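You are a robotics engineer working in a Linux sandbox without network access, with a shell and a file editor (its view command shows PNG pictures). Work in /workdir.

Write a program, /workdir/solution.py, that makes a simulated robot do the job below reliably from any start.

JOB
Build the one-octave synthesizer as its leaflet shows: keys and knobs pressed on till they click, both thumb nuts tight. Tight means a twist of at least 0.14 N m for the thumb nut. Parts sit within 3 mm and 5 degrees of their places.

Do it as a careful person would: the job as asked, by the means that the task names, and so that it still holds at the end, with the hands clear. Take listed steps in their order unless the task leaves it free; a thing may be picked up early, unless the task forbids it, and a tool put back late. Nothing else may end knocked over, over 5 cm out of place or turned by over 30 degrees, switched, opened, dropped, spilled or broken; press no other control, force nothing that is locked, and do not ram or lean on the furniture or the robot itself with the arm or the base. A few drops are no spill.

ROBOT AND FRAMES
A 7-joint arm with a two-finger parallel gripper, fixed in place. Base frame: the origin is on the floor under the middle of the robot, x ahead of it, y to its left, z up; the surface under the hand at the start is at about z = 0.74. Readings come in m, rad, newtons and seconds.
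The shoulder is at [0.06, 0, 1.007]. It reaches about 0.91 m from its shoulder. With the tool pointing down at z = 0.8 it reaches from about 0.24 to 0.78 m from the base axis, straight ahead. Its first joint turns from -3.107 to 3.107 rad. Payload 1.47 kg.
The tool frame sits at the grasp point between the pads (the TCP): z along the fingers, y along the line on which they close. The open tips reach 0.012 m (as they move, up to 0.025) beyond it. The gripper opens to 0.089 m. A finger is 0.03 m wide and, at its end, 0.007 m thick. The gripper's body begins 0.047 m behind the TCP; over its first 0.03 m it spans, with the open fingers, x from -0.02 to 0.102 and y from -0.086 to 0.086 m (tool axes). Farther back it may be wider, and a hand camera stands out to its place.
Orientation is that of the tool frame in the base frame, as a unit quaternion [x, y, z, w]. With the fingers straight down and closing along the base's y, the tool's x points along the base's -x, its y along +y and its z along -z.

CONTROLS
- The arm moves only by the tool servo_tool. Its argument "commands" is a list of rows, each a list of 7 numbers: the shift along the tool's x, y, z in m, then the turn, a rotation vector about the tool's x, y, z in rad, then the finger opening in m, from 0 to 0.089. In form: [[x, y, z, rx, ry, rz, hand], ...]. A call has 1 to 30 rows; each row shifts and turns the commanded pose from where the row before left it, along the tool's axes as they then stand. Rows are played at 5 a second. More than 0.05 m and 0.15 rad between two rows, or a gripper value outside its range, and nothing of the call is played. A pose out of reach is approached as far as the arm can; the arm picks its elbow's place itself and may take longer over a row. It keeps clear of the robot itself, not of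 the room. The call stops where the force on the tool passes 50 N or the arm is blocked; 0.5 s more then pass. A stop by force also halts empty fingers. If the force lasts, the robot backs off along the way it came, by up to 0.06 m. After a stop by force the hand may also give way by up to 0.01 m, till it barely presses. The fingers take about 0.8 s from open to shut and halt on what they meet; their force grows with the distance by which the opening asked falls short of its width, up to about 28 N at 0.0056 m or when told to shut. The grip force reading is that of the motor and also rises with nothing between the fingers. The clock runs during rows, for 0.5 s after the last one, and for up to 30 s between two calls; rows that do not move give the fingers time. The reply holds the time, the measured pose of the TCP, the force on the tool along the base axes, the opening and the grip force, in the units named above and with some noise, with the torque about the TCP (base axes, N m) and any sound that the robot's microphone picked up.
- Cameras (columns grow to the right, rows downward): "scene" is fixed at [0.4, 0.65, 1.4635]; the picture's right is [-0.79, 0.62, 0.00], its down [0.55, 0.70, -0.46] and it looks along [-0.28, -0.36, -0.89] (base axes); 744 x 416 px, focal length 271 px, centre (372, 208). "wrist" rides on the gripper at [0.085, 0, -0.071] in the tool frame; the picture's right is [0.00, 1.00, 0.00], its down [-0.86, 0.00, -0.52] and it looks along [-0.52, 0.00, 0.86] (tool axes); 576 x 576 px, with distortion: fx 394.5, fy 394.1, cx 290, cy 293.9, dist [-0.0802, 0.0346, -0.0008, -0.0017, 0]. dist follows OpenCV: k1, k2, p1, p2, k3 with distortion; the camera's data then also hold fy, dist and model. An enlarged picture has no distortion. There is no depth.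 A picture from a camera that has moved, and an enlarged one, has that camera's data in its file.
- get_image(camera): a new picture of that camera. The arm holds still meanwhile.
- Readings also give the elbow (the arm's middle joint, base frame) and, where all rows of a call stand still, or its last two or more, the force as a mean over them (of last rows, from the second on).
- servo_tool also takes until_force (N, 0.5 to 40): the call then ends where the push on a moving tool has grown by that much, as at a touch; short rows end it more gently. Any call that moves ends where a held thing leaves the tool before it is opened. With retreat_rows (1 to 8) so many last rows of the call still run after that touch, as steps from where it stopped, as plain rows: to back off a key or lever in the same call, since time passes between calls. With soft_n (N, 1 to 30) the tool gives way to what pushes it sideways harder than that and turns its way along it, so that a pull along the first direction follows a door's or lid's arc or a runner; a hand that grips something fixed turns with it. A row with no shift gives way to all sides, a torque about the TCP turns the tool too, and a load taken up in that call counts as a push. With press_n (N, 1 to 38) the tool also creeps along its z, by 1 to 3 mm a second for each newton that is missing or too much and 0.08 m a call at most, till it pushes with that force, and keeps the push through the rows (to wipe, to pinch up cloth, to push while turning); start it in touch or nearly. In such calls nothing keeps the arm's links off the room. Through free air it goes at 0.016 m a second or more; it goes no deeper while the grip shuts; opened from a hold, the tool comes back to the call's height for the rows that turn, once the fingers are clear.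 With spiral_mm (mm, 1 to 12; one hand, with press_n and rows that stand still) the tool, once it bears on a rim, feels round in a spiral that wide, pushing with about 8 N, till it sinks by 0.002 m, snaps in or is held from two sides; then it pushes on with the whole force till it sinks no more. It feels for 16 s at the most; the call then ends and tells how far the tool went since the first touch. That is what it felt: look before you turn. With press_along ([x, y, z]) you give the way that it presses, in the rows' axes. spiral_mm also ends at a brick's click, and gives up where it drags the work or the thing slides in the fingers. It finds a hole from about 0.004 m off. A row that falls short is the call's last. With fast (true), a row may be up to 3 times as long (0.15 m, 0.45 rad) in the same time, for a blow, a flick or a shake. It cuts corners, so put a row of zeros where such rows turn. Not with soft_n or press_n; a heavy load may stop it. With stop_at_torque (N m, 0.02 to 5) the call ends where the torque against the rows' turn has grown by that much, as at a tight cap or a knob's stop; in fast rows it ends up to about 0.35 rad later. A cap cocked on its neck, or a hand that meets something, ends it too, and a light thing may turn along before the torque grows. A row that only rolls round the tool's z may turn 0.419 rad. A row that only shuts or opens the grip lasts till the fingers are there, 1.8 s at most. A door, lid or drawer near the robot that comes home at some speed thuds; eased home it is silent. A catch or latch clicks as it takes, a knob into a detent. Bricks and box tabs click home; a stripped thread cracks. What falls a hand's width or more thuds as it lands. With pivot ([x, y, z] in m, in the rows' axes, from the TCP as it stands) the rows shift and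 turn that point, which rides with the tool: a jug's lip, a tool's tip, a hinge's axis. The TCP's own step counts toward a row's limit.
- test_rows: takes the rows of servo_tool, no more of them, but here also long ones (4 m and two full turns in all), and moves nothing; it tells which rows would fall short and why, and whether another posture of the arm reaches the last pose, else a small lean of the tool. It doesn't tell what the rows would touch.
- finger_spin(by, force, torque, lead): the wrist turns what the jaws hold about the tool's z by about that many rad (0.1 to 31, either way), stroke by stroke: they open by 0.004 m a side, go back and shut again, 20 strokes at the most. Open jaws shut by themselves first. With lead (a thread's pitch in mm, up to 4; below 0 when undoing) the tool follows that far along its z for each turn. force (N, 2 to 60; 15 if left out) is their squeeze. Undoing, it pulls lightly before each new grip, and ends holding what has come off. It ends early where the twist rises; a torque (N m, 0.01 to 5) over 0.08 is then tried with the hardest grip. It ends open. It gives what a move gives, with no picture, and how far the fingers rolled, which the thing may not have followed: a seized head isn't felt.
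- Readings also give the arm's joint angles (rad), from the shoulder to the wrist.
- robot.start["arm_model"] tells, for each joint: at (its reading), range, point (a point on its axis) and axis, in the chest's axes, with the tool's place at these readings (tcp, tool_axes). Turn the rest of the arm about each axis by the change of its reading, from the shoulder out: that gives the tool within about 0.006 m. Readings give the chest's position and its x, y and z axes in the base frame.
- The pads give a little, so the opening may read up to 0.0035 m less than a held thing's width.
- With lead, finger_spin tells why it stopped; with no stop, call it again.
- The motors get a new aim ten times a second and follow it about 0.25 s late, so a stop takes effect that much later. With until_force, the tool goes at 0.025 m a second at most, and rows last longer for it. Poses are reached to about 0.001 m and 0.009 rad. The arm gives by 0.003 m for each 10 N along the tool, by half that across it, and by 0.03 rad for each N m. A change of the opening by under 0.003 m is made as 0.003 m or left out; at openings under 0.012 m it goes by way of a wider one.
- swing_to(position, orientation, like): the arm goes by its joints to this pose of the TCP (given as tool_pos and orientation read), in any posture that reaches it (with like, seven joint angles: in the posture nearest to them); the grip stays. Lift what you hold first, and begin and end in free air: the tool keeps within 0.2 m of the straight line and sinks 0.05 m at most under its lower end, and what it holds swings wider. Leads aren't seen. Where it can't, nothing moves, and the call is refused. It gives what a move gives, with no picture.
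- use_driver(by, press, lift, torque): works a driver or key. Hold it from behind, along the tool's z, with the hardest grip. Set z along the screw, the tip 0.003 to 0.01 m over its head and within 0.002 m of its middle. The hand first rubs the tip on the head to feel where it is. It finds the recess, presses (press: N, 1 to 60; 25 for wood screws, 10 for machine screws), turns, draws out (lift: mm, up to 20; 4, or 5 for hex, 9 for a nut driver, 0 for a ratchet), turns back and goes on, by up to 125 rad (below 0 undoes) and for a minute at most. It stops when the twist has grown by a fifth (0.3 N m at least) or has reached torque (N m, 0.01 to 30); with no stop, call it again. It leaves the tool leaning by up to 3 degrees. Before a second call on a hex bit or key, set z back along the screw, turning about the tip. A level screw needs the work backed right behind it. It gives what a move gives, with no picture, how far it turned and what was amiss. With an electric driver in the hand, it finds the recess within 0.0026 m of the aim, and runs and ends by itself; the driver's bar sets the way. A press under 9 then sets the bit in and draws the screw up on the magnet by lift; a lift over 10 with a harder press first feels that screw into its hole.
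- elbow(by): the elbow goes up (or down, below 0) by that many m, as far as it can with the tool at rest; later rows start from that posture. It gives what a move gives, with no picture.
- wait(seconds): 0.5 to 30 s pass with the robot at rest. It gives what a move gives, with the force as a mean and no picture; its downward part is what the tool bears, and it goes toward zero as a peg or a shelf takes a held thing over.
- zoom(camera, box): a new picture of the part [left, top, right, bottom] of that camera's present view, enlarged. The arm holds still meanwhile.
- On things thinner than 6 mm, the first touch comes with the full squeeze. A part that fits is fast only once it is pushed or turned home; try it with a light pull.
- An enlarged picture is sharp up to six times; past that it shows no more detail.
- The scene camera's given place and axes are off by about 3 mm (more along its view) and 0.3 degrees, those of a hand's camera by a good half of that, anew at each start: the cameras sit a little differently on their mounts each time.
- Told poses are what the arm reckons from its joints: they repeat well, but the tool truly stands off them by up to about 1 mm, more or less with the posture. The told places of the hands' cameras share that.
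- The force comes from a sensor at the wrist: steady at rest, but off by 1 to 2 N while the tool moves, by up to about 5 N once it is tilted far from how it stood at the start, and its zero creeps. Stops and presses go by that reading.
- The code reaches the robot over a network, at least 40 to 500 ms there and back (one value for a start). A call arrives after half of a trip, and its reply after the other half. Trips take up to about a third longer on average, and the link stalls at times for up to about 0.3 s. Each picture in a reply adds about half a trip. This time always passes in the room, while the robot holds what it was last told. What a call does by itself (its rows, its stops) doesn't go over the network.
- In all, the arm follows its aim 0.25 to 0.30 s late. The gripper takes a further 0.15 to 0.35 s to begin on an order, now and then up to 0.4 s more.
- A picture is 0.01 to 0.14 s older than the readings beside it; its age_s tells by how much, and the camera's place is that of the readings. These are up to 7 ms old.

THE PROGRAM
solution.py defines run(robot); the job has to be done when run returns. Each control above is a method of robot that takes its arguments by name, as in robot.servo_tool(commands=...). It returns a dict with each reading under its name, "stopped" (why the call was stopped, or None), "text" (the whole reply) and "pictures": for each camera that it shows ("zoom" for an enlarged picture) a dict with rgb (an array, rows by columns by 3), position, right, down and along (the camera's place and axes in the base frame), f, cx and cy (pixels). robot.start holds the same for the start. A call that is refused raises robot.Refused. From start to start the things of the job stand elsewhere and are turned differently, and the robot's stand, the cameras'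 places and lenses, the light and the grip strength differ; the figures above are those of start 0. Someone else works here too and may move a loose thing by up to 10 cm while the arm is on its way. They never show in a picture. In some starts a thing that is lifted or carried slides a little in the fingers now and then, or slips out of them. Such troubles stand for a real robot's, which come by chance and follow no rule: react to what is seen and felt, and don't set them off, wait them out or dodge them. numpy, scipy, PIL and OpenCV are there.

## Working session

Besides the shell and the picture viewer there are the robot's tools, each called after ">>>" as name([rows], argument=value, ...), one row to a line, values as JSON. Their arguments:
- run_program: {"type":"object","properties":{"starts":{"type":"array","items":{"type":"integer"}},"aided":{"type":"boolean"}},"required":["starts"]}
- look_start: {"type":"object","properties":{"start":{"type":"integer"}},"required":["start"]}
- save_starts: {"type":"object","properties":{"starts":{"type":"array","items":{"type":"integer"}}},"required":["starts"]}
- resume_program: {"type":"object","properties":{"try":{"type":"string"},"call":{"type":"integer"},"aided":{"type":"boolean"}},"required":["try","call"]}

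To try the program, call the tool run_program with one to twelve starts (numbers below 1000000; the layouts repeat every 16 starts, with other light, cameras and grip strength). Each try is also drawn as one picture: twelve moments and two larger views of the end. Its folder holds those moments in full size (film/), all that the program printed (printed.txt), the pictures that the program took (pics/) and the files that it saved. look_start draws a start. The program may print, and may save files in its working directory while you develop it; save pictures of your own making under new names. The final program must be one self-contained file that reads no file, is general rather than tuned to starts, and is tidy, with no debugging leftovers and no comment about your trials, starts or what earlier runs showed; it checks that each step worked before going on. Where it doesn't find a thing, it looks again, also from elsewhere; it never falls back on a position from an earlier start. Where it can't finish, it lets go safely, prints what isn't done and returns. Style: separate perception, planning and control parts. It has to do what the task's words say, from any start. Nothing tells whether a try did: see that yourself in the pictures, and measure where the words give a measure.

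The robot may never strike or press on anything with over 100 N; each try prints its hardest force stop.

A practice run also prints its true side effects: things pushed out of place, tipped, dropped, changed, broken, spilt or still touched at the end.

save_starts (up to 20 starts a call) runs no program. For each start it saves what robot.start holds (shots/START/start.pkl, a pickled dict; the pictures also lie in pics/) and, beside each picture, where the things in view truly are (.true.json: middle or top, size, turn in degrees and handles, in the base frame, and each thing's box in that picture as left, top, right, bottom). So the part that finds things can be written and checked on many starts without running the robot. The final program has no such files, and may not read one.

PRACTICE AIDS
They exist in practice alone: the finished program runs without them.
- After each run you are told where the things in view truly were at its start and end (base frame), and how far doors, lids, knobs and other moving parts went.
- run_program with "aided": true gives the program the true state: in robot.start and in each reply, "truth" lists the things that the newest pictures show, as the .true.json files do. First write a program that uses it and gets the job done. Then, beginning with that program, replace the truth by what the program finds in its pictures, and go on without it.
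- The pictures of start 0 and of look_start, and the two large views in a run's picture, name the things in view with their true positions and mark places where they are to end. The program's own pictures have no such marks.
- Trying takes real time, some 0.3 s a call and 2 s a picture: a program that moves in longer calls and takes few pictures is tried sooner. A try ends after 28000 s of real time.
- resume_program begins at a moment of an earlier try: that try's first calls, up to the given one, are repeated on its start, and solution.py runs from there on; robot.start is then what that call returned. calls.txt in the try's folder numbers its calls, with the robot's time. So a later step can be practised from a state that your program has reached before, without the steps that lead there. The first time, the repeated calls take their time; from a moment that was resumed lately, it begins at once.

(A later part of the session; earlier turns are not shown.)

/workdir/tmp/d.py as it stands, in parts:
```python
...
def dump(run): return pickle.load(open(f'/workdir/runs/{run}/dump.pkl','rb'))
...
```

```bash
cd /workdir; cat src/e_plan.py src/f_control.py
```

```text
# ======================================================================================================
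# Planning
# ======================================================================================================

STAND = Thing("stand", Shape([cylinder(0, 0, 120, 600, 1100)], spacing=25), np.eye(4))
FINGER_HALF_WIDTH = 0.015


class Kinematics:
    """The arm's joints, with the elbow kept straight above the line from the shoulder to the wrist."""

    FREE = [0, 1, 3, 4, 5, 6]

    def __init__(self, start):
        model = start["arm_model"]
        chest = shift(*start["chest position"])
        chest[:3, :3] = np.array(start["chest axes"]).T
        self.zero, self.range = np.array(model["at"]), np.array(model["range"])
        self.pivots, self.axes = transform(chest, model["point"]), unit(np.array(model["axis"]) @ chest[:3, :3].T)
        self.tool = shift(*model["tcp"])
        self.tool[:3, :3] = np.array(model["tool_axes"]).T
        self.tool = chest @ self.tool
        self.shoulder = self.pivots[0]

    def forward(self, joints):
        """The tool's pose, and a point on each joint's axis with that axis."""
        motion, pivots, axes = np.eye(4), [], []
        for pivot, axis, angle in zip(self.pivots, self.axes, joints - self.zero):
            pivots.append(transform(motion, pivot))
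            axes.append(motion[:3, :3] @ axis)
            step = turn(*axis * angle)
            step[:3, 3] = pivot - step[:3, :3] @ pivot
            motion = motion @ step
        return motion @ self.tool, np.array(pivots), np.array(axes)

    def bearing(self, point):
        return heading(point[:2] - self.shoulder[:2])

    def polar(self, radius, bearing, height=0.0):
        return np.r_[self.shoulder[:2] + radius * np.array([np.cos(bearing), np.sin(bearing)]), TABLE_Z + height]

    def radius(self, point):
        return np.linalg.norm(point[:2] - self.shoulder[:2])

    def solve(self, pose):
        """Joint angles for a pose of the tool, well inside their ranges; None if there are none."""
        wrist = transform(pose, (0, 0, -0.247))
        if np.linalg.norm(wrist - self.shoulder) > 0.725:
            return None
        bearing = self.bearing(wrist)
        for twist in (0.0, 1.3, -1.3):
            joints = np.array([bearing, 0.3, 0, 1.5, twist, 1.2, wrap(bearing - heading(pose[:3, 1]) - np.pi / 2)])
            for _ in range(25):
                tool, pivots, axes = self.forward(joints)
                error = difference(tool, pose).reshape(2, 3) @ tool[:3, :3].T * [[1], [0.3]]
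                if np.linalg.norm(error) < 2e-4:
                    joints = wrap(joints - self.range.mean(1)) + self.range.mean(1)
                    inside = (joints > self.range[:, 0] + 0.12) & (joints < self.range[:, 1] - 0.12)
                    if inside.all() and joints[3] > 0.55 and abs(joints[4]) < 2 and abs(joints[5]) > 0.2:
                        return joints
                    break
                rates = np.c_[np.cross(axes, tool[:3, 3] - pivots), 0.3 * axes][self.FREE]
                step = rates @ np.linalg.solve(rates.T @ rates + 1e-4 * np.eye(6), error.ravel())
                joints[self.FREE] += step / max(1, 2 * np.abs(step).max())
        return None


def clearance(movers, obstacles, far=0.03):
    """The least room, up to `far`, between any of the movers and any of the obstacles."""
    room = far
    for mover in movers:
        points = mover.points
        for obstacle in obstacles:
            if obstacle.distance(points, 2 * far) < 2 * far:
                room = min(room, obstacle.distance(points, far), mover.distance(obstacle.points, far))
    return room


def lowest(things):
    """The height of the things' lowest point above the table."""
    return min(thing.corners[:, 2].min() for thing in things) - TABLE_Z


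def carried(tool, opening, held):
    """The hand at a pose, with what it holds; the pose of `held` is in the tool's frame."""
    return [hand(tool, opening)] + ([held.at(tool @ held.pose)] if held else [])


@dataclass
class Grasp:
    tool: np.ndarray  # the tool's pose in the part's frame
    width: float  # of what lies between the pads
    middle: np.ndarray  # of what lies between the pads, in the part's frame
    cost: float
    up: np.ndarray = None  # the part's axis that is to point up when it is set down; None to fit it at once
    skew: float = 0.0  # the angle by which the closing fingers turn the part
    opening: float = 0.0

    def pose(self, thing):
        return thing.pose @ self.tool

    def turned(self, thing, angle):
        return thing.at(swivel(transform(thing.pose, self.middle), angle) @ thing.pose)


def pinch(thing, tips, **details):
    """The grasp whose finger tips are at this pose, centred on what lies between the pads."""
    x, y, z = transform(inverse(tips), thing.points).T
    between = (np.abs(x) < FINGER_HALF_WIDTH) & (z < 0)
    if not between.any() or (width := np.ptp(y[between])) > 0.078:
        return []
    tool = tips @ shift(0, y[between].min() + width / 2, -tip_length(width))
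    return [Grasp(inverse(thing.pose) @ tool, width, thing.shape.points[between].mean(0), **details)]


def level_directions(thing):
    """The headings along which the hand can lie with its pads flat on the thing."""
    if thing.kind in ROUND and abs(thing.pose[2, 2]) > 0.9:
        return np.arange(12) * 30 * DEG
    flattest = thing.pose[:3, np.argmin(np.abs(thing.pose[2, :3]) - [0, 0.1, 0])]
    return heading(flattest) + np.arange(4) * 90 * DEG


def fitting_grasps(thing):
    """The grasps with which an upright part can go straight on to the case."""
    fitting = FITTINGS[thing.kind]
    place = thing.pose @ shift(*np.array(fitting.pinch) * MM)
    return [grasp for yaw in fitting.yaws for grasp in pinch(thing, place @ hand_down(yaw * DEG), cost=0)]


def righting_grasps(thing):
    """The grasps with which a quarter turn about the pads' line stands a part upright."""
    up, top = UP, thing.pose[:3, 2]
    level = unit(top * (1, 1, 0))
    grasps = []
    for side, pitch in ((1, -25), (1, -30), (-1, 60), (-1, 55)):
        hold = hand_down(heading(side * level), pitch * DEG)
        height = 0.002 + FINGER_HALF_WIDTH * abs(hold[2, 0])
        depth = (thing.corners @ level).min() - 0.001 + FINGER_HALF_WIDTH * abs(hold[:3, 0] @ level)
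        tips = thing.centre + level * (depth - thing.centre @ level)
        grasps += pinch(thing, shift(*tips[:2], TABLE_Z + height) @ hold, cost=1 + (side < 0) * 0.3, up=up)
    return grasps


def moving_grasps(thing):
    """The grasps with which a part can be carried to another spot on the table, lying as it does."""
    grasps = []
    for yaw in level_directions(thing):
        along = turn(z=yaw)[:3, 0]
        spare = np.clip(np.ptp(thing.corners @ along) / 2 - FINGER_HALF_WIDTH, 0, 0.06)
        skews = (0, 15, -15, 30, -30, 42, -42) if spare > 0.01 and thing.kind != "panel" else (0,)
        for offset, pitch, skew in product({0.0, spare, -spare}, (0, 15, -15, 30, 40, 50, 58), skews):
            hold = hand_down(yaw + skew * DEG, pitch * DEG)
            tips = thing.centre + offset * along + FINGER_HALF_WIDTH * hold[2, 0] * unit(hold[:3, 0] * (1, 1, 0))
            height = 0.002 + FINGER_HALF_WIDTH * abs(hold[2, 0])
            cost = 2 + abs(pitch) / 50 + 5 * abs(offset) + abs(skew) / 10
            grasps += pinch(thing, shift(*tips[:2], TABLE_Z + height) @ hold, cost=cost, up=thing.pose[2, :3],
                            skew=skew * DEG)
    return grasps


class Planner:
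    """Chooses grasps, spots on the table and ways through the air."""

    def __init__(self, kinematics, camera):
        self.kinematics, self.camera = kinematics, camera
        self.failed = []  # poses of the tool that the arm turned out not to reach

    def posture(self, tool, obstacles):
        """Joint angles for a pose, if there are any that keep the forearm off the obstacles."""
        if any(np.less(gap(tool, pose), (0.06, 0.2)).all() for pose in self.failed):
            return None
        joints = self.kinematics.solve(tool)
        return joints if joints is not None and self._arm_is_free(joints, obstacles) else None

    def _arm_is_free(self, joints, obstacles):
        pivots = self.kinematics.forward(joints)[1]
        forearm = np.linspace(pivots[3], pivots[5], 6)
        return forearm[:, 2].min() > TABLE_Z + 0.09 and all(thing.distance(forearm) > 0.07 for thing in obstacles)

    def _awkwardness(self, tool):
        """How far the wrist has to turn for a pose, 0 to 1."""
        return abs(wrap(self.kinematics.bearing(tool[:3, 3]) - heading(tool[:3, 1]) - np.pi / 2)) / np.pi

    def _first_feasible(self, thing, grasps, obstacles, room):
        for grasp in sorted(grasps, key=lambda g: g.cost + self._awkwardness(thing.pose @ g.tool)):
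            for slack in (0.016, 0.009):
                grasp = replace(grasp, opening=min(grasp.width + slack, 0.089))
                tool = grasp.pose(thing)
                movers = [hand(tool, grasp.opening)]
                if lowest(movers) > 0.0005 and clearance(movers, obstacles + [STAND], 0.01) > room:
                    if all(self.posture(shift(z=z) @ tool, obstacles) is not None for z in (0, 0.06)):
                        return grasp
                    break
        return None

    def useful_grasp(self, thing, obstacles, room=0.003):
        """A grasp for fitting an upright part, or for righting one that isn't."""
        grasps = fitting_grasps(thing) if thing.upright else righting_grasps(thing)
        return self._first_feasible(thing, grasps, obstacles, room)

    def moving_grasp(self, thing, obstacles):
        grasps = moving_grasps(thing)
        return (self._first_feasible(thing, grasps, obstacles, 0.003)
                or self._first_feasible(thing, grasps, obstacles, 0.001))

    def next_pick(self, world, kind):
        """The part to take next, and how, in order to get one of this kind fitted."""
        parts = [thing for thing in world.loose if thing.kind == kind]
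        parts.sort(key=lambda thing: (not thing.upright, np.linalg.norm(thing.centre - world.case.centre)))
        for choose in (self.useful_grasp, self.moving_grasp):
            for thing in parts:
                if grasp := choose(thing, world.obstacles(without=thing)):
                    return thing, grasp
        for thing in parts:
            neighbours = [other for other in world.loose if other is not thing]
            for other in sorted(neighbours, key=lambda other: other.distance(thing.points))[:2]:
                if other.distance(thing.points) < 0.04 and (grasp := self.moving_grasp(other, world.obstacles(other))):
                    return other, grasp
        return None, None

    def set_down(self, world, held, up, tool_now):
        """A pose of the tool that lays the held part, with its axis `up` upward, where it is easy to take again."""
        obstacles, reach = world.obstacles(), self.kinematics
        rest = held.at(np.eye(4))
        rest.pose[:3, :3] = Rotation.align_vectors([UP], [up])[0].as_matrix()
        size = np.linalg.norm(held.shape.high - held.shape.low) / 2
        spots = [reach.polar(radius, bearing, 0.01) for radius in np.arange(0.32, 0.65, 0.03)
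                 for bearing in np.arange(-2.2, 2.2, 0.03 / radius)]
        spots = [spot for spot in spots if world.table.margin(spot) > size + 0.03]

        def cost(spot):
            room = min(thing.distance([spot]) for thing in obstacles)
            detour = np.linalg.norm(spot - tool_now[:3, 3]) + 0.5 * np.linalg.norm(spot - world.case.centre)
            return detour + 8 * max(0.0, min(size, 0.06) + 0.025 - room)

        opening = min(np.ptp(held.corners[:, 1]) + 0.012, 0.089)
        for spot in sorted(spots, key=cost)[:120:2]:
            options = []
            for yaw in np.arange(0, 360, 20) * DEG:
                goal = lying(rest, *spot[:2], yaw)
                tool = self._gentlest(goal.pose @ inverse(held.pose), held, opening)
                options.append((self._awkwardness(tool) + 0.2 * gap(tool, tool_now)[1], goal, tool))
            for _, goal, tool in sorted(options, key=lambda option: option[0]):
                if (clearance([goal], obstacles) > 0.012 and clearance([hand(tool, opening)], obstacles) > 0.006
                        and self.posture(tool, obstacles) is not None and self.useful_grasp(goal, obstacles, 0.006)):
                    return goal, tool
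        return None, None

    @staticmethod
    def _gentlest(tool, held, opening):
        """Eases a steep pitch by as much as the part rights by itself, and lets it just clear the table."""
        pitch = np.arctan2(tool[2, 0], -tool[2, 2])
        ease = np.clip(np.clip(pitch, -27 * DEG, 57 * DEG) - pitch, -8 * DEG, 8 * DEG)
        tool = tool @ shift(*held.centre) @ turn(y=ease) @ shift(*-held.centre)
        return shift(z=0.0007 - lowest(carried(tool, opening, held) + [hand(tool, opening - 0.012)])) @ tool

    def viewpoint(self, point, distance, yaw, pitch, obstacles):
        """A pose from which the camera has the point a little above the picture's middle; None if it is blocked."""
        tool = hand_down(yaw, pitch)
        camera = tool @ self.camera
        tool = shift(*point - transform(camera, (0, -0.2 * distance, distance))) @ tool
        free = clearance([hand(tool, 0.089)], obstacles + [STAND], 0.04) > 0.03
        return tool if free and self.posture(tool, obstacles) is not None else None

    def overhead(self, point, distance, obstacles, veer=0.0):
        """A viewpoint as nearly straight above a point as the arm and the obstacles allow."""
        level = np.arcsin(-self.camera[0, 2])
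        for lean, farther, aside in product((0, 0.15, 0.3, -0.2, 0.45), (1, 1.25), (veer, 0, 0.6, -0.6)):
            yaw = self.kinematics.bearing(point) + aside
            if (tool := self.viewpoint(point, distance * farther, yaw, level + lean, obstacles)) is not None:
                return tool
        return None

    def route(self, joints, start, goal, opening, held, obstacles):
        """Poses with joint angles between which the arm can swing: above the start, on the way, above the goal."""
        def raised(tool, height):
            return shift(z=max(0.0, height - lowest(carried(tool, opening, held)))) @ tool

        def drawn_in(tool):
            inward = max(0.0, self.kinematics.radius(tool[:3, 3]) - 0.5)
            return shift(*-inward * turn(z=self.kinematics.bearing(tool[:3, 3]))[:3, 0]) @ tool

        for height, detour in product((0.045, 0.07, 0.1, 0.15, 0.22, 0.34), (False, True)):
            first, last = raised(start, height), raised(goal, height)
            poses = [drawn_in(first), drawn_in(last), last] if detour else [last]
            postures = [self.kinematics.solve(pose) for pose in poses]
            if any(posture is None for posture in postures):
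                continue
            lifted = self.kinematics.solve(first)
            begin = lifted if lifted is not None and np.abs(lifted - joints).max() < 1 else joints
            if all(self._swing_is_free(a, b, opening, held, obstacles) for a, b in zip([begin] + postures, postures)):
                return first, list(zip(poses, postures))
        return None, None

    def _swing_is_free(self, start, end, opening, held, obstacles):
        for joints in np.linspace(start, end, 3 + int(np.abs((end - start) * (16, 16, 8, 12, 6, 6, 4)).max())):
            movers = carried(self.kinematics.forward(joints)[0], opening, held)
            if lowest(movers) < 0.03 or clearance(movers, obstacles, 0.02) < 0.015:
                return False
            if not self._arm_is_free(joints, obstacles[:2]):
                return False
        return True


# ======================================================================================================
# Control
# ======================================================================================================

class Setback(Exception):
    """Something didn't go as planned; the step is tried again after a look at `place`."""

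    def __init__(self, reason, place=None):
        super().__init__(reason)
        self.place = place


class Arm:
    """Moves the tool and the fingers, and keeps track of the commanded pose and of what is held."""

    def __init__(self, robot):
        self.robot, self.reading = robot, robot.start
        self.aim, self.opening = self.pose, min(robot.start["width"], 0.089)
        self.camera = inverse(self.pose) @ View(robot.start["pictures"]["wrist"], np.eye(4)).told
        self.looks = 0
        self.mount = np.eye(4)
        self.held = None  # a Thing, with its pose in the tool's frame
        self.clicks = 0

    @property
    def pose(self):
        pose = shift(*self.reading["tool_pos"])
        pose[:3, :3] = Rotation.from_quat(self.reading["orientation"]).as_matrix()
        return pose

    @property
    def joints(self):
        return np.array(self.reading["joint angles"])

    @property
    def width(self):
        return self.reading["width"]

    def _note(self, reading):
        """Takes in a reply; tells whether the call ran to its end."""
        self.reading = reading
        self.clicks += any(sound in str(reading.get("heard")) for sound in ("snap", "click"))
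        distance, angle = gap(self.aim, self.pose)
        if reading["stopped"] or distance > 0.002:
            self.aim = shift(*self.pose[:3, 3] - self.aim[:3, 3]) @ self.aim
        if angle > 0.02:
            self.aim = self.pose
        return not reading["stopped"]

    def _check_hold(self):
        if self.held and self.reading["stopped"]:
            self._note(self.robot.wait(seconds=1.0))
        if self.held and self.width < 0.005:
            kind, self.held = self.held.kind, None
            raise Setback(f"the {kind} slipped out of the fingers", self.pose[:3, 3])

    def _rows(self, start, end, step):
        twist = difference(start, end)
        count = int(max(1, np.ceil(np.linalg.norm(twist[:3]) / step), np.ceil(np.linalg.norm(twist[3:]) / 0.14)))
        twist /= count
        return [[*twist[:3] @ turn(*twist[3:] * i)[:3, :3], *twist[3:], self.opening] for i in range(count)]

    def move(self, *poses, step=0.04, guard=None, soft=None):
        """Goes straight through the poses; with a guard, only until the push grows by that many newtons."""
        rows = [row for start, end in zip((self.aim, *poses), poses) for row in self._rows(start, end, step)]
        rows.append([0] * 6 + [self.opening])
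        options = {name: value for name, value in (("until_force", guard), ("soft_n", soft)) if value}
        arrived = True
        for first in range(0, len(rows), 30):
            if arrived:
                for row in rows[first:first + 30]:
                    self.aim = self.aim @ nudge(row[:6])
                arrived = self._note(self.robot.servo_tool(commands=np.array(rows[first:first + 30]).tolist(), **options))
        self._check_hold()
        return arrived

    def rise(self, height):
        return self.move(shift(z=height) @ self.aim)

    def settle(self, pose):
        """Goes to a pose exactly. The arm ignores very small steps, so the last one is made large enough."""
        for _ in range(3):
            if not self.move(shift(z=0.004) @ pose @ turn(z=0.025), pose):
                return False
            if gap(pose, self.pose)[0] < 0.0009:
                break
            self.aim = shift(*self.pose[:3, 3] - self.aim[:3, 3]) @ self.aim
        return True

    def swing(self, pose, joints):
        quaternion = Rotation.from_matrix(pose[:3, :3]).as_quat()
        try:
            reading = self.robot.swing_to(position=pose[:3, 3].tolist(), orientation=quaternion.tolist(),
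                                          like=joints.tolist())
        except self.robot.Refused:
            return False
        self.aim = pose
        arrived = self._note(reading)
        self._check_hold()
        return arrived

    def grip(self, opening):
        if opening != self.opening:
            self.opening = opening
            self._note(self.robot.servo_tool(commands=[[0, 0, 0, 0, 0, 0, float(opening)]]))

    def release(self, slack):
        self.held = None
        self.grip(min(self.width + slack, 0.089))

    def spin(self, torque, pitch):
        """Screws down what is between the fingers, some turns; tells why it stopped short, if it did."""
        reading = self.robot.finger_spin(by=31, force=15, torque=torque, lead=pitch)
        self._note(reading)
        self.aim, self.opening = self.pose, self.width
        return reading["stopped"] or ""

    def look(self):
        """A picture from the wrist; its `hand` stands where the tool stood when it was taken."""
        self._note(self.robot.wait(seconds=0.5))
        view = View(self.robot.get_image(camera="wrist")["pictures"]["wrist"], self.mount)
        self.looks += 1  # the camera's told place on the tool is averaged over all pictures
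        self.camera = self.camera @ nudge(difference(self.camera, inverse(self.pose) @ view.told) / self.looks)
        view.hand = hand(view.told @ inverse(self.camera), max(self.width, 0.0))
        return view
```

```bash
cd /workdir; cat src/g_job.py src/z_dev.py; cat build.py
```

```text
# ======================================================================================================
# The job
# ======================================================================================================

NUT_TORQUE = 0.2
THREAD_PITCH = 0.8
SAFE_HOVER = 78  # mm; a part's underside this high clears everything on the case


class Job:
    def __init__(self, robot):
        self.arm = Arm(robot)
        self.kinematics = Kinematics(robot.start)
        self.planner = Planner(self.kinematics, self.arm.camera)
        self.world = None
        self.done = 0

    # Getting about

    def obstacles(self):
        return self.world.obstacles() if self.world else []

    def travel(self, goal):
        """Goes up, across and down to a pose in free air."""
        arm = self.arm
        first, stops = self.planner.route(arm.joints, arm.aim, goal, arm.width, arm.held, self.obstacles())
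        if stops is None:
            self.planner.failed.append(goal)
            raise Setback("no free way there")
        if gap(arm.aim, first)[0] > 0.002:
            arm.move(first)
        for pose, joints in stops:
            way = [(self.kinematics.forward(between)[0], between) for between in np.linspace(arm.joints, joints, 6)[1:-1]]
            if not arm.swing(pose, joints):
                for via, posture in way + [(pose, joints)]:
                    if not arm.swing(via, posture):
                        arm.move(via)
        if gap(arm.aim, goal)[0] > 0.002:
            arm.move(goal)
        if np.greater(gap(arm.pose, goal), (0.005, 0.05)).any():
            self.planner.failed.append(goal)
            raise Setback("the arm didn't get there")

    # Looking

    def find_case(self):
        """Looks over the table from high up, for its edges, the case and the leaflet."""
        self.arm.rise(0.1)
        views = []
        for radius, lean in ((0.46, 0.15), (0.36, 0.0)):
            for bearing in np.arange(105, -75, -35) * DEG:
                tool = hand_down(bearing, np.arcsin(-self.arm.camera[0, 2]) + lean)
                self.travel(shift(*self.kinematics.polar(radius, bearing, 0.56) - (tool @ self.arm.camera)[:3, 3]) @ tool)
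                views.append(self.arm.look())
            table = Table(views)
            found = [result for view in views for result in find_things(view, table, [], rests("case"))]
            best = max(found, key=lambda result: result.support, default=None)
            if best and best.support > 0.6:
                self.world = World(table, best.thing)
                return
        raise Setback("the case isn't to be seen")

    def calibrate_camera(self):
        case, views = self.world.case, []
        for yaw, pitch, distance in ((0, 0.5, 0.36), (90, 0.1, 0.22), (90, 0.6, 0.24), (0, 0, 0.2), (-90, 0.1, 0.22),
                                     (-140, 0.45, 0.26)):
            yaw = heading(case.pose[:3, 1]) + yaw * DEG
            tool = self.planner.viewpoint(case.centre, distance, yaw, pitch, self.obstacles())
            if tool is not None:
                self.travel(tool)
                views.append(self.arm.look())
        result = calibrate(views, case)
        if result is None:
            raise Setback("the case isn't where it was")
        self.arm.mount, self.world.case = result

    def look_down(self, points, distance, veer=0.0):
        """Pictures from above the points."""
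        self.arm.grip(0.089)
        views = []
        for point in points:
            tool = self.planner.overhead(np.r_[point[:2], TABLE_Z], distance, self.obstacles(), veer)
            if tool is not None:
                self.travel(tool)
                views.append(self.arm.look())
        return views

    def take_stock(self, views):
        """Updates the case's place and the loose parts from pictures from above."""
        world = self.world
        if any(is_gone(view, world.case) for view in views):
            model = world.case.at(np.eye(4))
            found = [result for view in views for result in find_things(view, world.table, world.fixtures[1:], [model])]
            world.case = max(found, key=lambda result: result.support, default=Fit(world.case, 0)).thing
        world.update(views, sorted({step.kind for step in STEPS[self.done:]}))

    def survey(self, distance=0.42, veer=0.0):
        """Looks at all of the table that the arm can reach."""
        points = []
        for radius, direction in ((0.36, 1), (0.68, -1)):
            ring = [self.kinematics.polar(radius, bearing) for bearing in np.arange(-2.2, 2.2, 0.02)]
            ring = [point for point in ring if self.world.table.margin(point) > 0.04][::direction]
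            count = int(np.ceil(len(ring) * 0.02 * radius / 0.22)) + 1
            points += [ring[i] for i in np.linspace(0, len(ring) - 1, count).astype(int) if ring]
        self.take_stock(self.look_down(points, distance, veer))

    # Handling

    def inspect(self, thing, grasp):
        """Finds a part exactly, from just short of the grasp."""
        self.travel(shift(z=0.022) @ grasp.pose(thing) @ shift(z=-0.028))
        view = self.arm.look()
        result = fit_on_table(view, thing, 0.007, 7 * DEG, self.world.obstacles(without=thing))
        if result.support < 0.45 or is_gone(view, result.thing) or not colour_fits(view, result.thing):
            self.world.loose.remove(thing)
            raise Setback(f"the {thing.kind} isn't where it was seen", thing.centre)
        thing.pose = result.thing.pose
        return view

    def points_right_way(self, key, view):
        """The end key is a plain bar; only its label tells which end goes to the back."""
        back, front = label_darkness(view, key, 50), label_darkness(view, key, -50)
        return back is None or back > max(2.5, 1.5 * (front or 0))

    def pick(self, thing, grasp):
        """Takes a part off the table; False if the close look calls for another grasp."""
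        arm = self.arm
        arm.grip(max(grasp.opening, 0.04))
        view = self.inspect(thing, grasp)
        if thing.kind == "END key" and grasp.up is None and not self.points_right_way(thing, view):
            thing.pose = thing.pose @ turn(z=np.pi)
            return False
        tool = grasp.pose(thing)
        arm.opening = grasp.opening
        arm.settle(shift(z=0.024) @ tool)
        if not arm.move(tool, step=0.005, guard=4) and gap(arm.pose, tool)[0] > 0.0025:
            arm.rise(0.04)
            raise Setback(f"the fingers met something beside the {thing.kind}", thing.centre)
        arm.grip(0.0)
        self.world.loose.remove(thing)
        view = arm.look()
        play = abs(grasp.skew)
        result = max((fit_on_table(view, grasp.turned(thing, angle), 0.002 + 0.012 * play, 0.02 + play / 4)
                      for angle in {0, grasp.skew / 2, grasp.skew}), key=lambda result: result.support)
        if result.support < 0.35 or not max(0.006, grasp.width - 0.004 - 0.06 * play) < arm.width < grasp.width + 0.004:
            arm.grip(grasp.opening)
            arm.rise(0.04)
            raise Setback(f"the fingers didn't close on the {thing.kind}", thing.centre)
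        arm.held = thing.at(inverse(view.hand.pose) @ result.thing.pose)
        arm.rise(0.035)
        return True

    def see_held(self, view):
        """Checks how the part sits in the fingers; it may have slid down or swung between the pads."""
        held, tool = self.arm.held, view.hand.pose
        pads = tool @ shift(z=tip_length(self.arm.width) - 0.004)
        thing, others = held.at(tool @ held.pose), [self.world.case]
        still = fit(view, thing, pads, np.zeros(6), others)
        slid = fit(view, thing, pads, [0.002, 0.0005, 0.008, 0.005, 0.25, 0.005], others)
        if slid.support > max(0.35, still.support + 0.1):
            self.arm.held = held.at(inverse(tool) @ slid.thing.pose)

    def put_down(self, up):
        """Lays the held part on a free spot of the table, with its axis `up` upward."""
        arm = self.arm
        goal, tool = self.planner.set_down(self.world, arm.held, up, arm.aim)
        if goal is None:
            raise Setback("no free spot on the table")
        self.travel(shift(z=0.03) @ tool)
        if not arm.move(tool, step=0.005, guard=3) and gap(arm.pose, tool)[0] > 0.008:
            arm.rise(0.03)
            self.planner.failed.append(tool)
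            raise Setback("something is in the way on the table", goal.centre)
        arm.release(0.012)
        back = shift(z=0.01) @ arm.aim @ shift(z=-0.02)
        arm.move(back, shift(z=0.035) @ back, step=0.015)
        self.world.loose.append(goal)

    def see_case(self, view, reach):
        """Measures where the case stands, past the hand and what it holds."""
        case = self.world.case
        held = carried(view.hand.pose, 0.0, self.arm.held)[1:]
        result = fit(view, case, case.pose, [reach, reach, 0.0015, 0, 0, 6 * reach], held)
        if result.support < 0.4:
            raise Setback("the case isn't where it was", case.centre)
        self.world.case = result.thing

    def over_place(self, step, height):
        """The pose of the tool that holds the part over its place, with its underside at this height (mm)."""
        held, place = self.arm.held, step.pose(self.world.case, height)
        if step.kind not in ROUND:
            return place @ inverse(held.pose)
        for yaw in (90, 60, 120, 30, 150, 0, 180):
            tool = place @ turn(z=yaw * DEG - heading(held.pose[0, :3])) @ inverse(held.pose)
            if clearance([hand(tool, self.arm.width)], self.world.fixtures[1:]) > 0.02:
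                break
        return tool

    def lower_into_place(self, step):
        """Lines the held part up over its pins and lowers it on to them."""
        arm, fitting = self.arm, FITTINGS[step.kind]
        self.travel(self.over_place(step, SAFE_HOVER))
        view = arm.look()
        self.see_held(view)
        self.see_case(view, 0.007)
        for dx, dy in ((0, 0), (0, 0), (0, 1), (0, -1), (0.8, 0), (-0.8, 0)):
            arm.settle(self.over_place(step, fitting.hover))
            view = arm.look()
            self.see_held(view)
            self.see_case(view, 0.002)
            aside = shift(*self.world.case.pose[:3, :3] @ (dx * MM, dy * MM, 0))
            arm.settle(aside @ self.over_place(step, fitting.hover))
            for _ in range(3):
                drop = self.over_place(step, fitting.release)[2, 3] - arm.aim[2, 3]
                if arm.move(shift(z=drop) @ arm.aim, step=0.0015, guard=5, soft=1.5):
                    break
            self.see_held(arm.look())
            part = inverse(self.world.case.pose) @ arm.pose @ arm.held.pose
            underside = transform(part, arm.held.shape.corners[arm.held.shape.corners[:, 2] < MM])[:, 2]
            print('    DEV at', step.kind, np.round((part[:3, 3] / MM - step.place) , 1), np.round(difference(np.eye(4), part)[3:] / DEG, 1), 'under', np.round(underside.max() / MM, 1))
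            if underside.max() < fitting.engaged * MM:
                return
            arm.rise((fitting.hover + 2) * MM - underside.min())
        raise Setback(f"the {step.name} doesn't go on")

    def press_home(self, step, clicks):
        """Presses on a part with the shut fingers until it clicks."""
        arm, fitting = self.arm, FITTINGS[step.kind]
        top = transform(step.pose(self.world.case), (0, fitting.press_y * MM, SHAPES[step.kind].high[2]))
        touch = shift(*top) @ hand_down(heading(arm.aim[:3, 0])) @ shift(z=-tip_length(0.0))
        inward = -turn(z=self.kinematics.bearing(top))[:3, 0]
        arm.move(shift(z=0.012) @ touch)
        arm.grip(0.0)
        if not arm.move(shift(z=0.004) @ touch, step=0.002, guard=4):
            arm.rise(0.02)
            raise Setback(f"the {step.name} stands too high", top)
        for force in fitting.forces:
            if arm.clicks == clicks:
                # The arm yields outward under a push, so it aims a little inward to keep the case from sliding.
                arm.move(shift(*0.03 * (0.12 * inward - UP)) @ touch, step=0.0015, guard=force)
                arm.move(shift(z=0.005) @ touch)
        arm.rise(0.03)
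        if arm.clicks == clicks:
            raise Setback(f"the {step.name} doesn't click", top)

    def tighten(self, step):
        """Takes a new, upright hold of the nut on its stud and screws it down."""
        arm = self.arm
        tips = transform(arm.pose @ arm.held.pose, np.array(FITTINGS[step.kind].pinch) * MM)
        upright = shift(*tips) @ hand_down(heading(arm.aim[:3, 0])) @ shift(z=-tip_length(arm.width))
        arm.release(0.01)
        arm.settle(upright)
        for _ in range(5):
            if ending := arm.spin(NUT_TORQUE, THREAD_PITCH):
                break
        arm.grip(0.036)
        arm.rise(0.04)
        if "torque asked for" not in ending:
            raise Setback(f"the {step.name} doesn't get tight", tips)

    def fit_part(self, step):
        clicks = self.arm.clicks
        self.lower_into_place(step)
        if step.kind == "thumb nut":
            self.tighten(step)
        else:
            self.arm.release(0.006)
            self.arm.rise(0.02)
            if FITTINGS[step.kind].forces:
                self.press_home(step, clicks)

    def recover(self, setback, attempt):
        """Frees the hand and looks again where the trouble was."""
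        arm = self.arm
        if arm.held:
            self.put_down(UP)
        if setback.place is not None:
            self.take_stock(self.look_down([setback.place], 0.36, 0.5 * (attempt % 3 - 1)))

    def carry_out(self, step):
        """Gets a part ready, fits it, and starts over after a setback; tells whether it got done."""
        setback = None
        for attempt in range(14):
            try:
                if setback:
                    self.recover(setback, attempt)
                    setback = None
                thing, grasp = self.planner.next_pick(self.world, step.kind)
                if thing is None:
                    self.survey(0.36 + 0.05 * (attempt % 3), 0.4 * (attempt % 3 - 1))
                elif self.pick(thing, grasp):
                    if grasp.up is None:
                        self.fit_part(step)
                        return True
                    self.put_down(grasp.up)
            except Setback as trouble:
                print(f"{step.name}: {trouble}")
                setback = trouble
        return False

    def build(self):
        self.find_case()
        self.calibrate_camera()
        self.survey()
        while self.done < len(STEPS) and self.carry_out(STEPS[self.done]):
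            self.done += 1
            self.world.case = replace(self.world.case, shape=assembly(self.done))
        self.look_down([self.world.case.centre], 0.3)


def run(robot):
    job = Job(robot)
    try:
        job.build()
    except Setback as trouble:
        print(f"Gave up: {trouble}")
    left = [step.name for step in STEPS[job.done:]]
    print("Not done: " + ", ".join(left) if left else "The synthesizer is built.")


# ---------------------------------------------------------------- development only
import sys as _sys, pickle as _pickle, time as _time, traceback as _tb
_LOG = []
def _fmt(x):
    if isinstance(x, Thing): return f"<{x.kind} {np.round(x.centre*1000,1)} up{np.round(x.pose[2,:3],2)} y{heading(x.pose[:3,1])/DEG:.1f}>"
    if isinstance(x, Grasp): return f"<w{x.width*1000:.1f} o{x.opening*1000:.0f} c{x.cost:.2f} k{x.skew/DEG:.0f}>"
    if isinstance(x, Step): return x.name
    return ''
class _Rec:
    def __init__(s, robot):
        s._r = robot; s.start = robot.start; s.Refused = robot.Refused; s.n = 0
        _LOG.append(('start', {}, s._strip(robot.start)))
    def _strip(s, r):
        r = dict(r); r.pop('text', None)
        if 'pictures' in r: r['pictures'] = {k: {a: b for a, b in p.items() if a != 'rgb'} for k, p in r['pictures'].items()}
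        return r
    def __getattr__(s, name):
        def call(**k):
            try: r = getattr(s._r, name)(**k)
            except s._r.Refused as e:
                _LOG.append((name, k, str(e))); print('      REFUSED', name, str(e)[:200]); raise
            _LOG.append((name, k, s._strip(r))); s.n += 1
            if r.get('stopped') or r.get('heard'):
                print(f"      #{s.n} {name} t{r.get('t')} z{r['tool_pos'][2]*1000-740.2:.1f} F{r['ft_force']} w{r['width']}", (r.get('stopped') or '')[:45], r.get('heard') or '')
            return r
        return call
def _trace(cls, name):
    f = getattr(cls, name)
    def g(self, *a, **k):
        print(f"  {name} #{_REC.n}", *[_fmt(x) for x in a]); return f(self, *a, **k)
    setattr(cls, name, g)
for _n in ('find_case','calibrate_camera','survey','pick','put_down','lower_into_place','press_home','tighten','recover','take_stock'):
    _trace(Job, _n)
_DUMP = []
def _pt(t): return (t.kind, len(t.shape.solids), t.pose, [s.drawing for s in t.shape.solids] if t.kind == 'leaflet' else None)
def _pv(v): return dict(n=v.n, mount=inverse(v.told) @ v.pose, hand=v.hand.pose, opening=v.opening)
_look = Arm.look
def _look2(self):
    v = _look(self); v.n = _REC.n; v.opening = max(self.width, 0); return v
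Arm.look = _look2
_ts = Job.take_stock
def _ts2(self, views, *a):
    before = [_pt(t) for t in self.world.loose]
    r = _ts(self, views, *a); w = self.world
    if not any(d['who'] == 'table' for d in _DUMP): _DUMP.append(dict(who='table', n=0, table={k: v for k, v in w.table.__dict__.items()}))
    _DUMP.append(dict(n=_REC.n, who='stock', views=[_pv(v) for v in views], before=before, loose=[_pt(t) for t in w.loose], fixtures=[_pt(t) for t in w.fixtures], done=self.done))
    print('    stock', len(w.loose), 'of', 20 - self.done); return r
Job.take_stock = _ts2
_fit = fit
def fit(view, thing, frame, reach, others=()):
    r = _fit(view, thing, frame, reach, others)
    who = _sys._getframe(1).f_code.co_name
    if who == 'fit_on_table': who = _sys._getframe(2).f_code.co_name
    if who in ('<genexpr>','<listcomp>'): who = 'calibrate' if thing.kind == 'case' else 'gripped'
    if who != 'find_things':
        d = difference(frame, r.thing.pose @ inverse(thing.pose) @ frame)
        print(f"    fit #{_REC.n} {who} {thing.kind} s{r.support:.2f} mm{np.round(d[:3]*1000,1)} deg{np.round(d[3:]/DEG,1)}")
        _DUMP.append(dict(n=_REC.n, who=who, view=_pv(view), thing=_pt(thing), out=_pt(r.thing), support=r.support, frame=frame, reach=reach, others=[_pt(o) for o in others]))
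    return r
_ld = label_darkness
def label_darkness(*a):
    r = _ld(*a); print('    label', a[2], r); return r
_KEEP = False
_run = run
def run(robot):
    global _REC
    _REC = _Rec(robot); real = _sys.stdout; t0 = _time.process_time()
    np.set_printoptions(suppress=True, linewidth=200)
    if not _KEEP: _sys.stdout = open('out.txt', 'w', buffering=1)
    try: _run(_REC)
    except Exception:
        if _KEEP: raise
        print(_tb.format_exc())
    finally:
        if not _KEEP:
            print('cpu', _time.process_time() - t0); _sys.stdout = real
            _pickle.dump(_LOG, open('log.pkl', 'wb')); _pickle.dump(_DUMP, open('dump.pkl', 'wb'))
            L = [l.strip()[:110] for l in open('out.txt') if not l.startswith(' ')]
            print(' | '.join(L[-6:])[-300:])
import glob,sys
files=sorted(glob.glob('/workdir/src/[a-y]_*.py'))+([] if 'final' in sys.argv else ['/workdir/src/z_dev.py'])+[a for a in sys.argv[1:] if a.endswith('.py')]
open('/workdir/solution.py','w').write(''.join(open(f).read() for f in files))
```

```bash
cd /workdir; cat tmp/ed.py tmp/d.py tmp/s.py tmp/p.py tmp/l.py tmp/replay.py; ls runs; ls runs/019*|head -50; nproc; free -g
```

```text
def sub(f,a,b):
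    f='/workdir/src/'+f; s=open(f).read(); assert s.count(a)==1,(f,a,s.count(a)); open(f,'w').write(s.replace(a,b))
def between(f,a,b,new):
    f='/workdir/src/'+f; s=open(f).read(); assert s.count(a)==1,(f,a,s.count(a)); i=s.index(a); j=s.index(b,i+1) if b else len(s); open(f,'w').write(s[:i]+new+s[j:])
"""helpers round dump.pkl"""
from dev import *
import replay as R
def dump(run): return pickle.load(open(f'/workdir/runs/{run}/dump.pkl','rb'))
_N={len(assembly(i).solids):i for i in range(21)}
def T(t):
    k,ns,pose,dr=t
    return Thing(k,assembly(_N.get(ns,0)) if k=='case' else LEAFLET if k=='leaflet' else SHAPES[k],pose)
@cache
def _calls(run): return R.calls(run)
def V(run,d):
    v=View(dict(_calls(run)[d['n']][2]['pictures']['wrist'],rgb=R.pic(run,d['n'])),d['mount']); v.hand=hand(d['hand'],d['opening']); v.n=d['n']; return v
def table(run):
    t=Table.__new__(Table); t.__dict__.update([d for d in dump(run) if d['who']=='table'][0]['table']); return t
def crop(v,things,c=None,half=None,size=480,g=1.0,others=None):
    if half is None: half,c=288,(288,288)
    s=size/(2*half); im=cv2.resize(v.rgb,None,fx=s,fy=s,interpolation=cv2.INTER_CUBIC); im=np.uint8(255*(im/255.)**g)
    im=draw(v,things,s,im,others=others); c=np.clip(np.int32(c),half,576-half)
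    x,y=int((c[0]-half)*s),int((c[1]-half)*s); return im[y:y+size,x:x+size]
if __name__=='__main__':
    # d.py size half run:n:who[:k] ...
    size,half=int(sys.argv[1]),int(sys.argv[2]); ims=[]; labs=[]
    for a in sys.argv[3:]:
        run,n,who,*k=a.split(':'); ds=[d for d in dump(run) if d['n']==int(n) and d['who']==who]; d=ds[int(k[0]) if k else 0]
        v=V(run,d['view']); t=T(d['out']); ims.append(crop(v,[t],v.project(t.centre),half,size,others=[T(o) for o in d['others']])); labs.append(f"{n} {who} {d['support']:.2f}")
    mont(ims,min(len(ims),max(1,1500//size)),'tmp/m.png',None,labs)
"""s.py size run:n[:k] ... : views of a take_stock with the resulting loose things"""
from d import *
size=int(sys.argv[1]); ims=[]; labs=[]
for a in sys.argv[2:]:
    run,n,*k=a.split(':'); d=[d for d in dump(run) if d['who']=='stock' and d['n']==int(n)][0]; tb=table(run)
    for i in ([int(x) for x in k] or range(len(d['views']))):
        v=V(run,d['views'][i]); im=crop(v,[T(t) for t in d['loose']+d['fixtures'][:1]],size=size).copy()
        cs,_=cv2.findContours(cv2.resize(np.uint8(tb.mask(v)),(size,size)),0,1); cv2.drawContours(im,cs,-1,(255,255,0),1)
        ims.append(im); labs.append(str(v.n))
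mont(ims,min(len(ims),1500//size),'tmp/m.png',None,labs)
"""p.py run cols size n n n ... : montage of pictures"""
import sys,cv2,numpy as np
from replay import pic
run,cols,size=sys.argv[1],int(sys.argv[2]),int(sys.argv[3])
ims=[]
for n in sys.argv[4:]:
    im=pic(run,int(n))[...,::-1].copy(); im=cv2.resize(im,(size,size),interpolation=cv2.INTER_AREA if size<576 else cv2.INTER_CUBIC)
    cv2.putText(im,n,(4,16),0,0.5,(0,255,255),1); ims.append(im)
while len(ims)%cols: ims.append(ims[0]*0)
cv2.imwrite('/workdir/tmp/m.png',np.vstack([np.hstack(ims[i:i+cols]) for i in range(0,len(ims),cols)]))
"""l.py run a b: list calls"""
import sys
from replay import *
from scipy.spatial.transform import Rotation as R
L=calls(sys.argv[1])
for n in range(int(sys.argv[2]),min(len(L),int(sys.argv[3])+1)):
    nm,k,r=L[n]
    if 'tool_pos' in r:
        M=R.from_quat(r['orientation']).as_matrix()
        print(n,nm[:6],len(k.get('commands',[])),{a:b for a,b in k.items() if a in('until_force','soft_n')} or '',r['t'],np.round(np.array(r['tool_pos'])*1000-(0,0,740.2),1),'yaw%.1f pit%.1f rol%.1f'%(np.degrees(np.arctan2(M[1,1],M[0,1]))+90,np.degrees(np.arctan2(M[2,0],-M[2,2])),np.degrees(np.arcsin(M[2,1]))),r['ft_force'],r['width'],(r['stopped'] or '')[:int(sys.argv[4]) if len(sys.argv)>4 else 40],r.get('heard') or '',r['joint angles'] if len(sys.argv)>5 else '')
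    else: print(n,nm)
"""replay(run, upto): feeds the logged replies to the run's own solution (or current with cur=True) and collects FITS"""
import sys,pickle,types,io,contextlib,os,numpy as np,cv2,glob
class End(BaseException): pass
def load(run):
    return pickle.load(open(f'/workdir/runs/{run}/log.pkl','rb'))
import functools
@functools.cache
def index(run):
    log=[e for e in load(run) if not isinstance(e[2],str)]
    ns=[n for n,e in enumerate(log) if 'wrist' in (e[2].get('pictures') or {})]
    fs=sorted(glob.glob(f'/workdir/runs/{run}/pics/*_wrist.png'),key=lambda f:int(os.path.basename(f).split('_')[0]))
    if len(ns)!=len(fs): print('pics',len(ns),len(fs))
    return dict(zip(ns,fs))
def calls(run): return [e for e in load(run) if not isinstance(e[2],str)]
def pic(run,n):
    ix=index(run); n=max(k for k in ix if k<=n)
    return cv2.imread(ix[n])[...,::-1].copy()
class Fake:
    class Refused(Exception): pass
    def __init__(s,run,upto):
        s.run=run; s.log=load(run); s.i=0; s.n=0; s.upto=upto
        s.start=s.fill(s.log[0][2])
    def fill(s,r):
        r=dict(r)
        if r.get('pictures'): r['pictures']={c:dict(p,rgb=pic(s.run,s.n)) if c=='wrist' else p for c,p in r['pictures'].items()}
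        return r
    def __getattr__(s,name):
        def call(**k):
            s.i+=1
            if s.i>=len(s.log) or s.n>=s.upto: raise End()
            nm,kw,r=s.log[s.i]
            if nm!=name: print('DIVERGED',s.n,nm,name); raise End()
            if isinstance(r,str): raise s.Refused(r)
            s.n+=1
            return s.fill(r)
        return call
def replay(run,upto=10**9,cur=False,quiet=True):
    src=open('/workdir/solution.py' if cur or not os.path.exists(f'/workdir/runs/{run}/solution.py') else f'/workdir/runs/{run}/solution.py').read()
    m=types.ModuleType('sol'); sys.modules['sol']=m; exec(compile(src,'sol.py','exec'),m.__dict__); m._KEEP=True
    with contextlib.redirect_stdout(io.StringIO() if quiet else sys.stdout):
        try: m.run(Fake(run,upto))
        except End: pass
    return m
002_start0
003_start0
004_start0
005_start0
006_start0
007_start0
008_start4
009_start0
010_start0
011_start0
012_start16
012_start17
012_start18
012_start19
012_start20
012_start21
012_start22
012_start23
013_start0
014_start0
015_start0
016_start0
017_start0
017_start1
017_start2
017_start4
018_start32
018_start33
018_start34
018_start40
019_start35
019_start36
019_start37
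019_start38
019_start39
019_start41
019_start42
019_start43
019_start44
019_start45
019_start46
019_start47
runs/019_start35:
calls.txt
dump.pkl
film
film.png
log.pkl
out.txt
pics
printed.txt
solution.py

runs/019_start36:
calls.txt
dump.pkl
film
film.png
log.pkl
out.txt
pics
printed.txt
solution.py

runs/019_start37:
calls.txt
dump.pkl
film
film.png
log.pkl
out.txt
pics
printed.txt
solution.py

runs/019_start38:
calls.txt
dump.pkl
film
film.png
log.pkl
out.txt
pics
printed.txt
solution.py

runs/019_start39:
calls.txt
dump.pkl
film
film.png
log.pkl
2
               total        used        free      shared  buff/cache   available
Mem:               3           0           3           0           0           3
Swap:              0           0           0
```

```bash
cd /workdir; cat tmp/dev.py; grep -n -v "^    " runs/019_start36/out.txt | head -40; python3 - <<'E'
import sys; sys.path.insert(0,'tmp')
from d import *
for d in dump('019_start36'):
    if d['who']=='stock': print(d['n'],[v['n'] for v in d['views']],len(d['loose']))
E
```

```text
import sys,pickle,glob,json,time,os
sys.path.insert(0,'/workdir/tmp'); from mont import mont
SRC=''.join(open(f).read() for f in sorted(glob.glob('/workdir/src/[a-y]_*.py')))
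open('/workdir/tmp/whole.py','w').write(SRC)
from whole import *
import whole
np.set_printoptions(precision=3,suppress=True,linewidth=200)
CAMT=np.eye(4); CAMT[:3,3]=0.085,0,-0.071; CAMT[:3,:3]=np.array([[0,1,0],[-0.8551,0,-0.5184],[-0.5184,0,0.8551]]).T
def draw(v,things,scale=1,im=None,col=(255,0,255),others=None):
    if im is None: im=cv2.resize(v.rgb,None,fx=scale,fy=scale,interpolation=cv2.INTER_CUBIC)
    for t in things:
        e=Edges(v,t,[o for o in things if o is not t] if others is None else others,4)
        if len(e.pixels)==0: continue
        off,w=e.nearest(1.2)
        for u,k in zip((e.pixels+0.5)*scale-0.5,w):
            cv2.circle(im,(int(round(u[0])),int(round(u[1]))),0 if scale<1.5 else 1,col if k>0.2 else (255,128,0),-1)
    return im
1:  find_case #0
2:  calibrate_camera #19
21:  survey #37
24:  take_stock #69 
26:  pick #69 <black key [ 347.2 -295.5  746.2] up[ 1.  0. -0.] y6.4> <w71.5 o88 c1.00 k0>
29:  put_down #80 
30:  pick #86 <black key [ 330.4 -267.2  754.2] up[0. 0. 1.] y-50.0> <w12.0 o28 c0.00 k0>
33:  lower_into_place #98 black key 1
43:  press_home #111 black key 1 
45:  pick #117 <black key [ 344.8 -382.3  746.2] up[1. 0. 0.] y102.1> <w71.5 o88 c1.00 k0>
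48:  put_down #127 
50:  pick #137 <black key [ 354.9 -326.8  754.2] up[0. 0. 1.] y-130.0> <w12.0 o28 c0.00 k0>
53:  lower_into_place #149 black key 2
63:  press_home #162 black key 2 
65:  pick #168 <black key [ 398.4 -436.8  746.2] up[ 1. -0.  0.] y79.9> <w71.5 o88 c1.30 k0>
68:  put_down #182 
69:  pick #188 <black key [ 378.6 -385.6  754.2] up[0. 0. 1.] y50.0> <w12.0 o28 c0.00 k0>
72:  lower_into_place #198 black key 3
83:  press_home #213 black key 3 
85:  pick #219 <black key [ 379.4 -524.7  746.2] up[1. 0. 0.] y157.2> <w71.5 o80 c1.00 k0>
88:  put_down #229 
90:  pick #239 <black key [ 366.3 -432.8  754.2] up[0. 0. 1.] y-150.0> <w12.0 o28 c0.00 k0>
93:  lower_into_place #253 black key 4
103:  press_home #266 black key 4 
105:  pick #272 <black key [ 561.5 -530.8  746.2] up[ 1. -0.  0.] y-125.2> <w71.5 o88 c2.30 k0>
108:  put_down #282 
109:  pick #288 <black key [ 378.6 -385.6  746.2] up[ 1. -0.  0.] y-110.0> <w71.5 o88 c1.00 k0>
112:  put_down #298 
113:  pick #304 <black key [ 366.8 -356.3  754.2] up[0. 0. 1.] y-90.0> <w12.0 o28 c0.00 k0>
116:  lower_into_place #316 black key 5
127:  press_home #331 black key 5 
129:  survey #337  
130:  take_stock #366 
132:  pick #366 <CF key [263.3   7.6 749.2] up[0. 0. 1.] y-86.3> <w16.0 o32 c2.60 k0>
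135:  put_down #376 
136:  pick #382 <CF key [ 354.9 -326.8  749.2] up[0. 0. 1.] y-50.0> <w22.5 o39 c0.00 k0>
139:  lower_into_place #392 white key 1 (C)
149:  press_home #405 white key 1 (C) 
151:  pick #411 <DGA key [549.4  34.2 749.2] up[0. 0. 1.] y-7.7> <w22.5 o39 c0.00 k0>
154:  lower_into_place #422 white key 2 (D)
69 [45, 48, 51, 54, 57, 60, 63, 66, 69] 15
366 [341, 344, 347, 350, 353, 356, 359, 362, 366] 10
500 [476, 479, 482, 485, 488, 491, 494, 497, 500] 7
531 [507, 510, 513, 516, 519, 522, 525, 528, 531] 7
567 [538, 545, 548, 551, 555, 558, 561, 564, 567] 7
594 [570, 573, 576, 579, 582, 585, 588, 591, 594] 7
625 [601, 604, 607, 610, 613, 616, 619, 622, 625] 7
660 [632, 639, 642, 645, 648, 651, 654, 657, 660] 7
687 [663, 666, 669, 672, 675, 678, 681, 684, 687] 7
718 [694, 697, 700, 703, 706, 709, 712, 715, 718] 7
753 [725, 732, 735, 738, 741, 744, 747, 750, 753] 7
780 [756, 759, 762, 765, 768, 771, 774, 777, 780] 7
811 [787, 790, 793, 796, 799, 802, 805, 808, 811] 7
846 [818, 825, 828, 831, 834, 837, 840, 843, 846] 7
873 [849, 852, 855, 858, 861, 864, 867, 870, 873] 7
904 [880, 883, 886, 889, 892, 895, 898, 901, 904] 7
```

```bash
cd /workdir; python3 tmp/s.py 370 019_start36:69:0:1:2:3:5:6:7:8
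```

```text
(no output)
```

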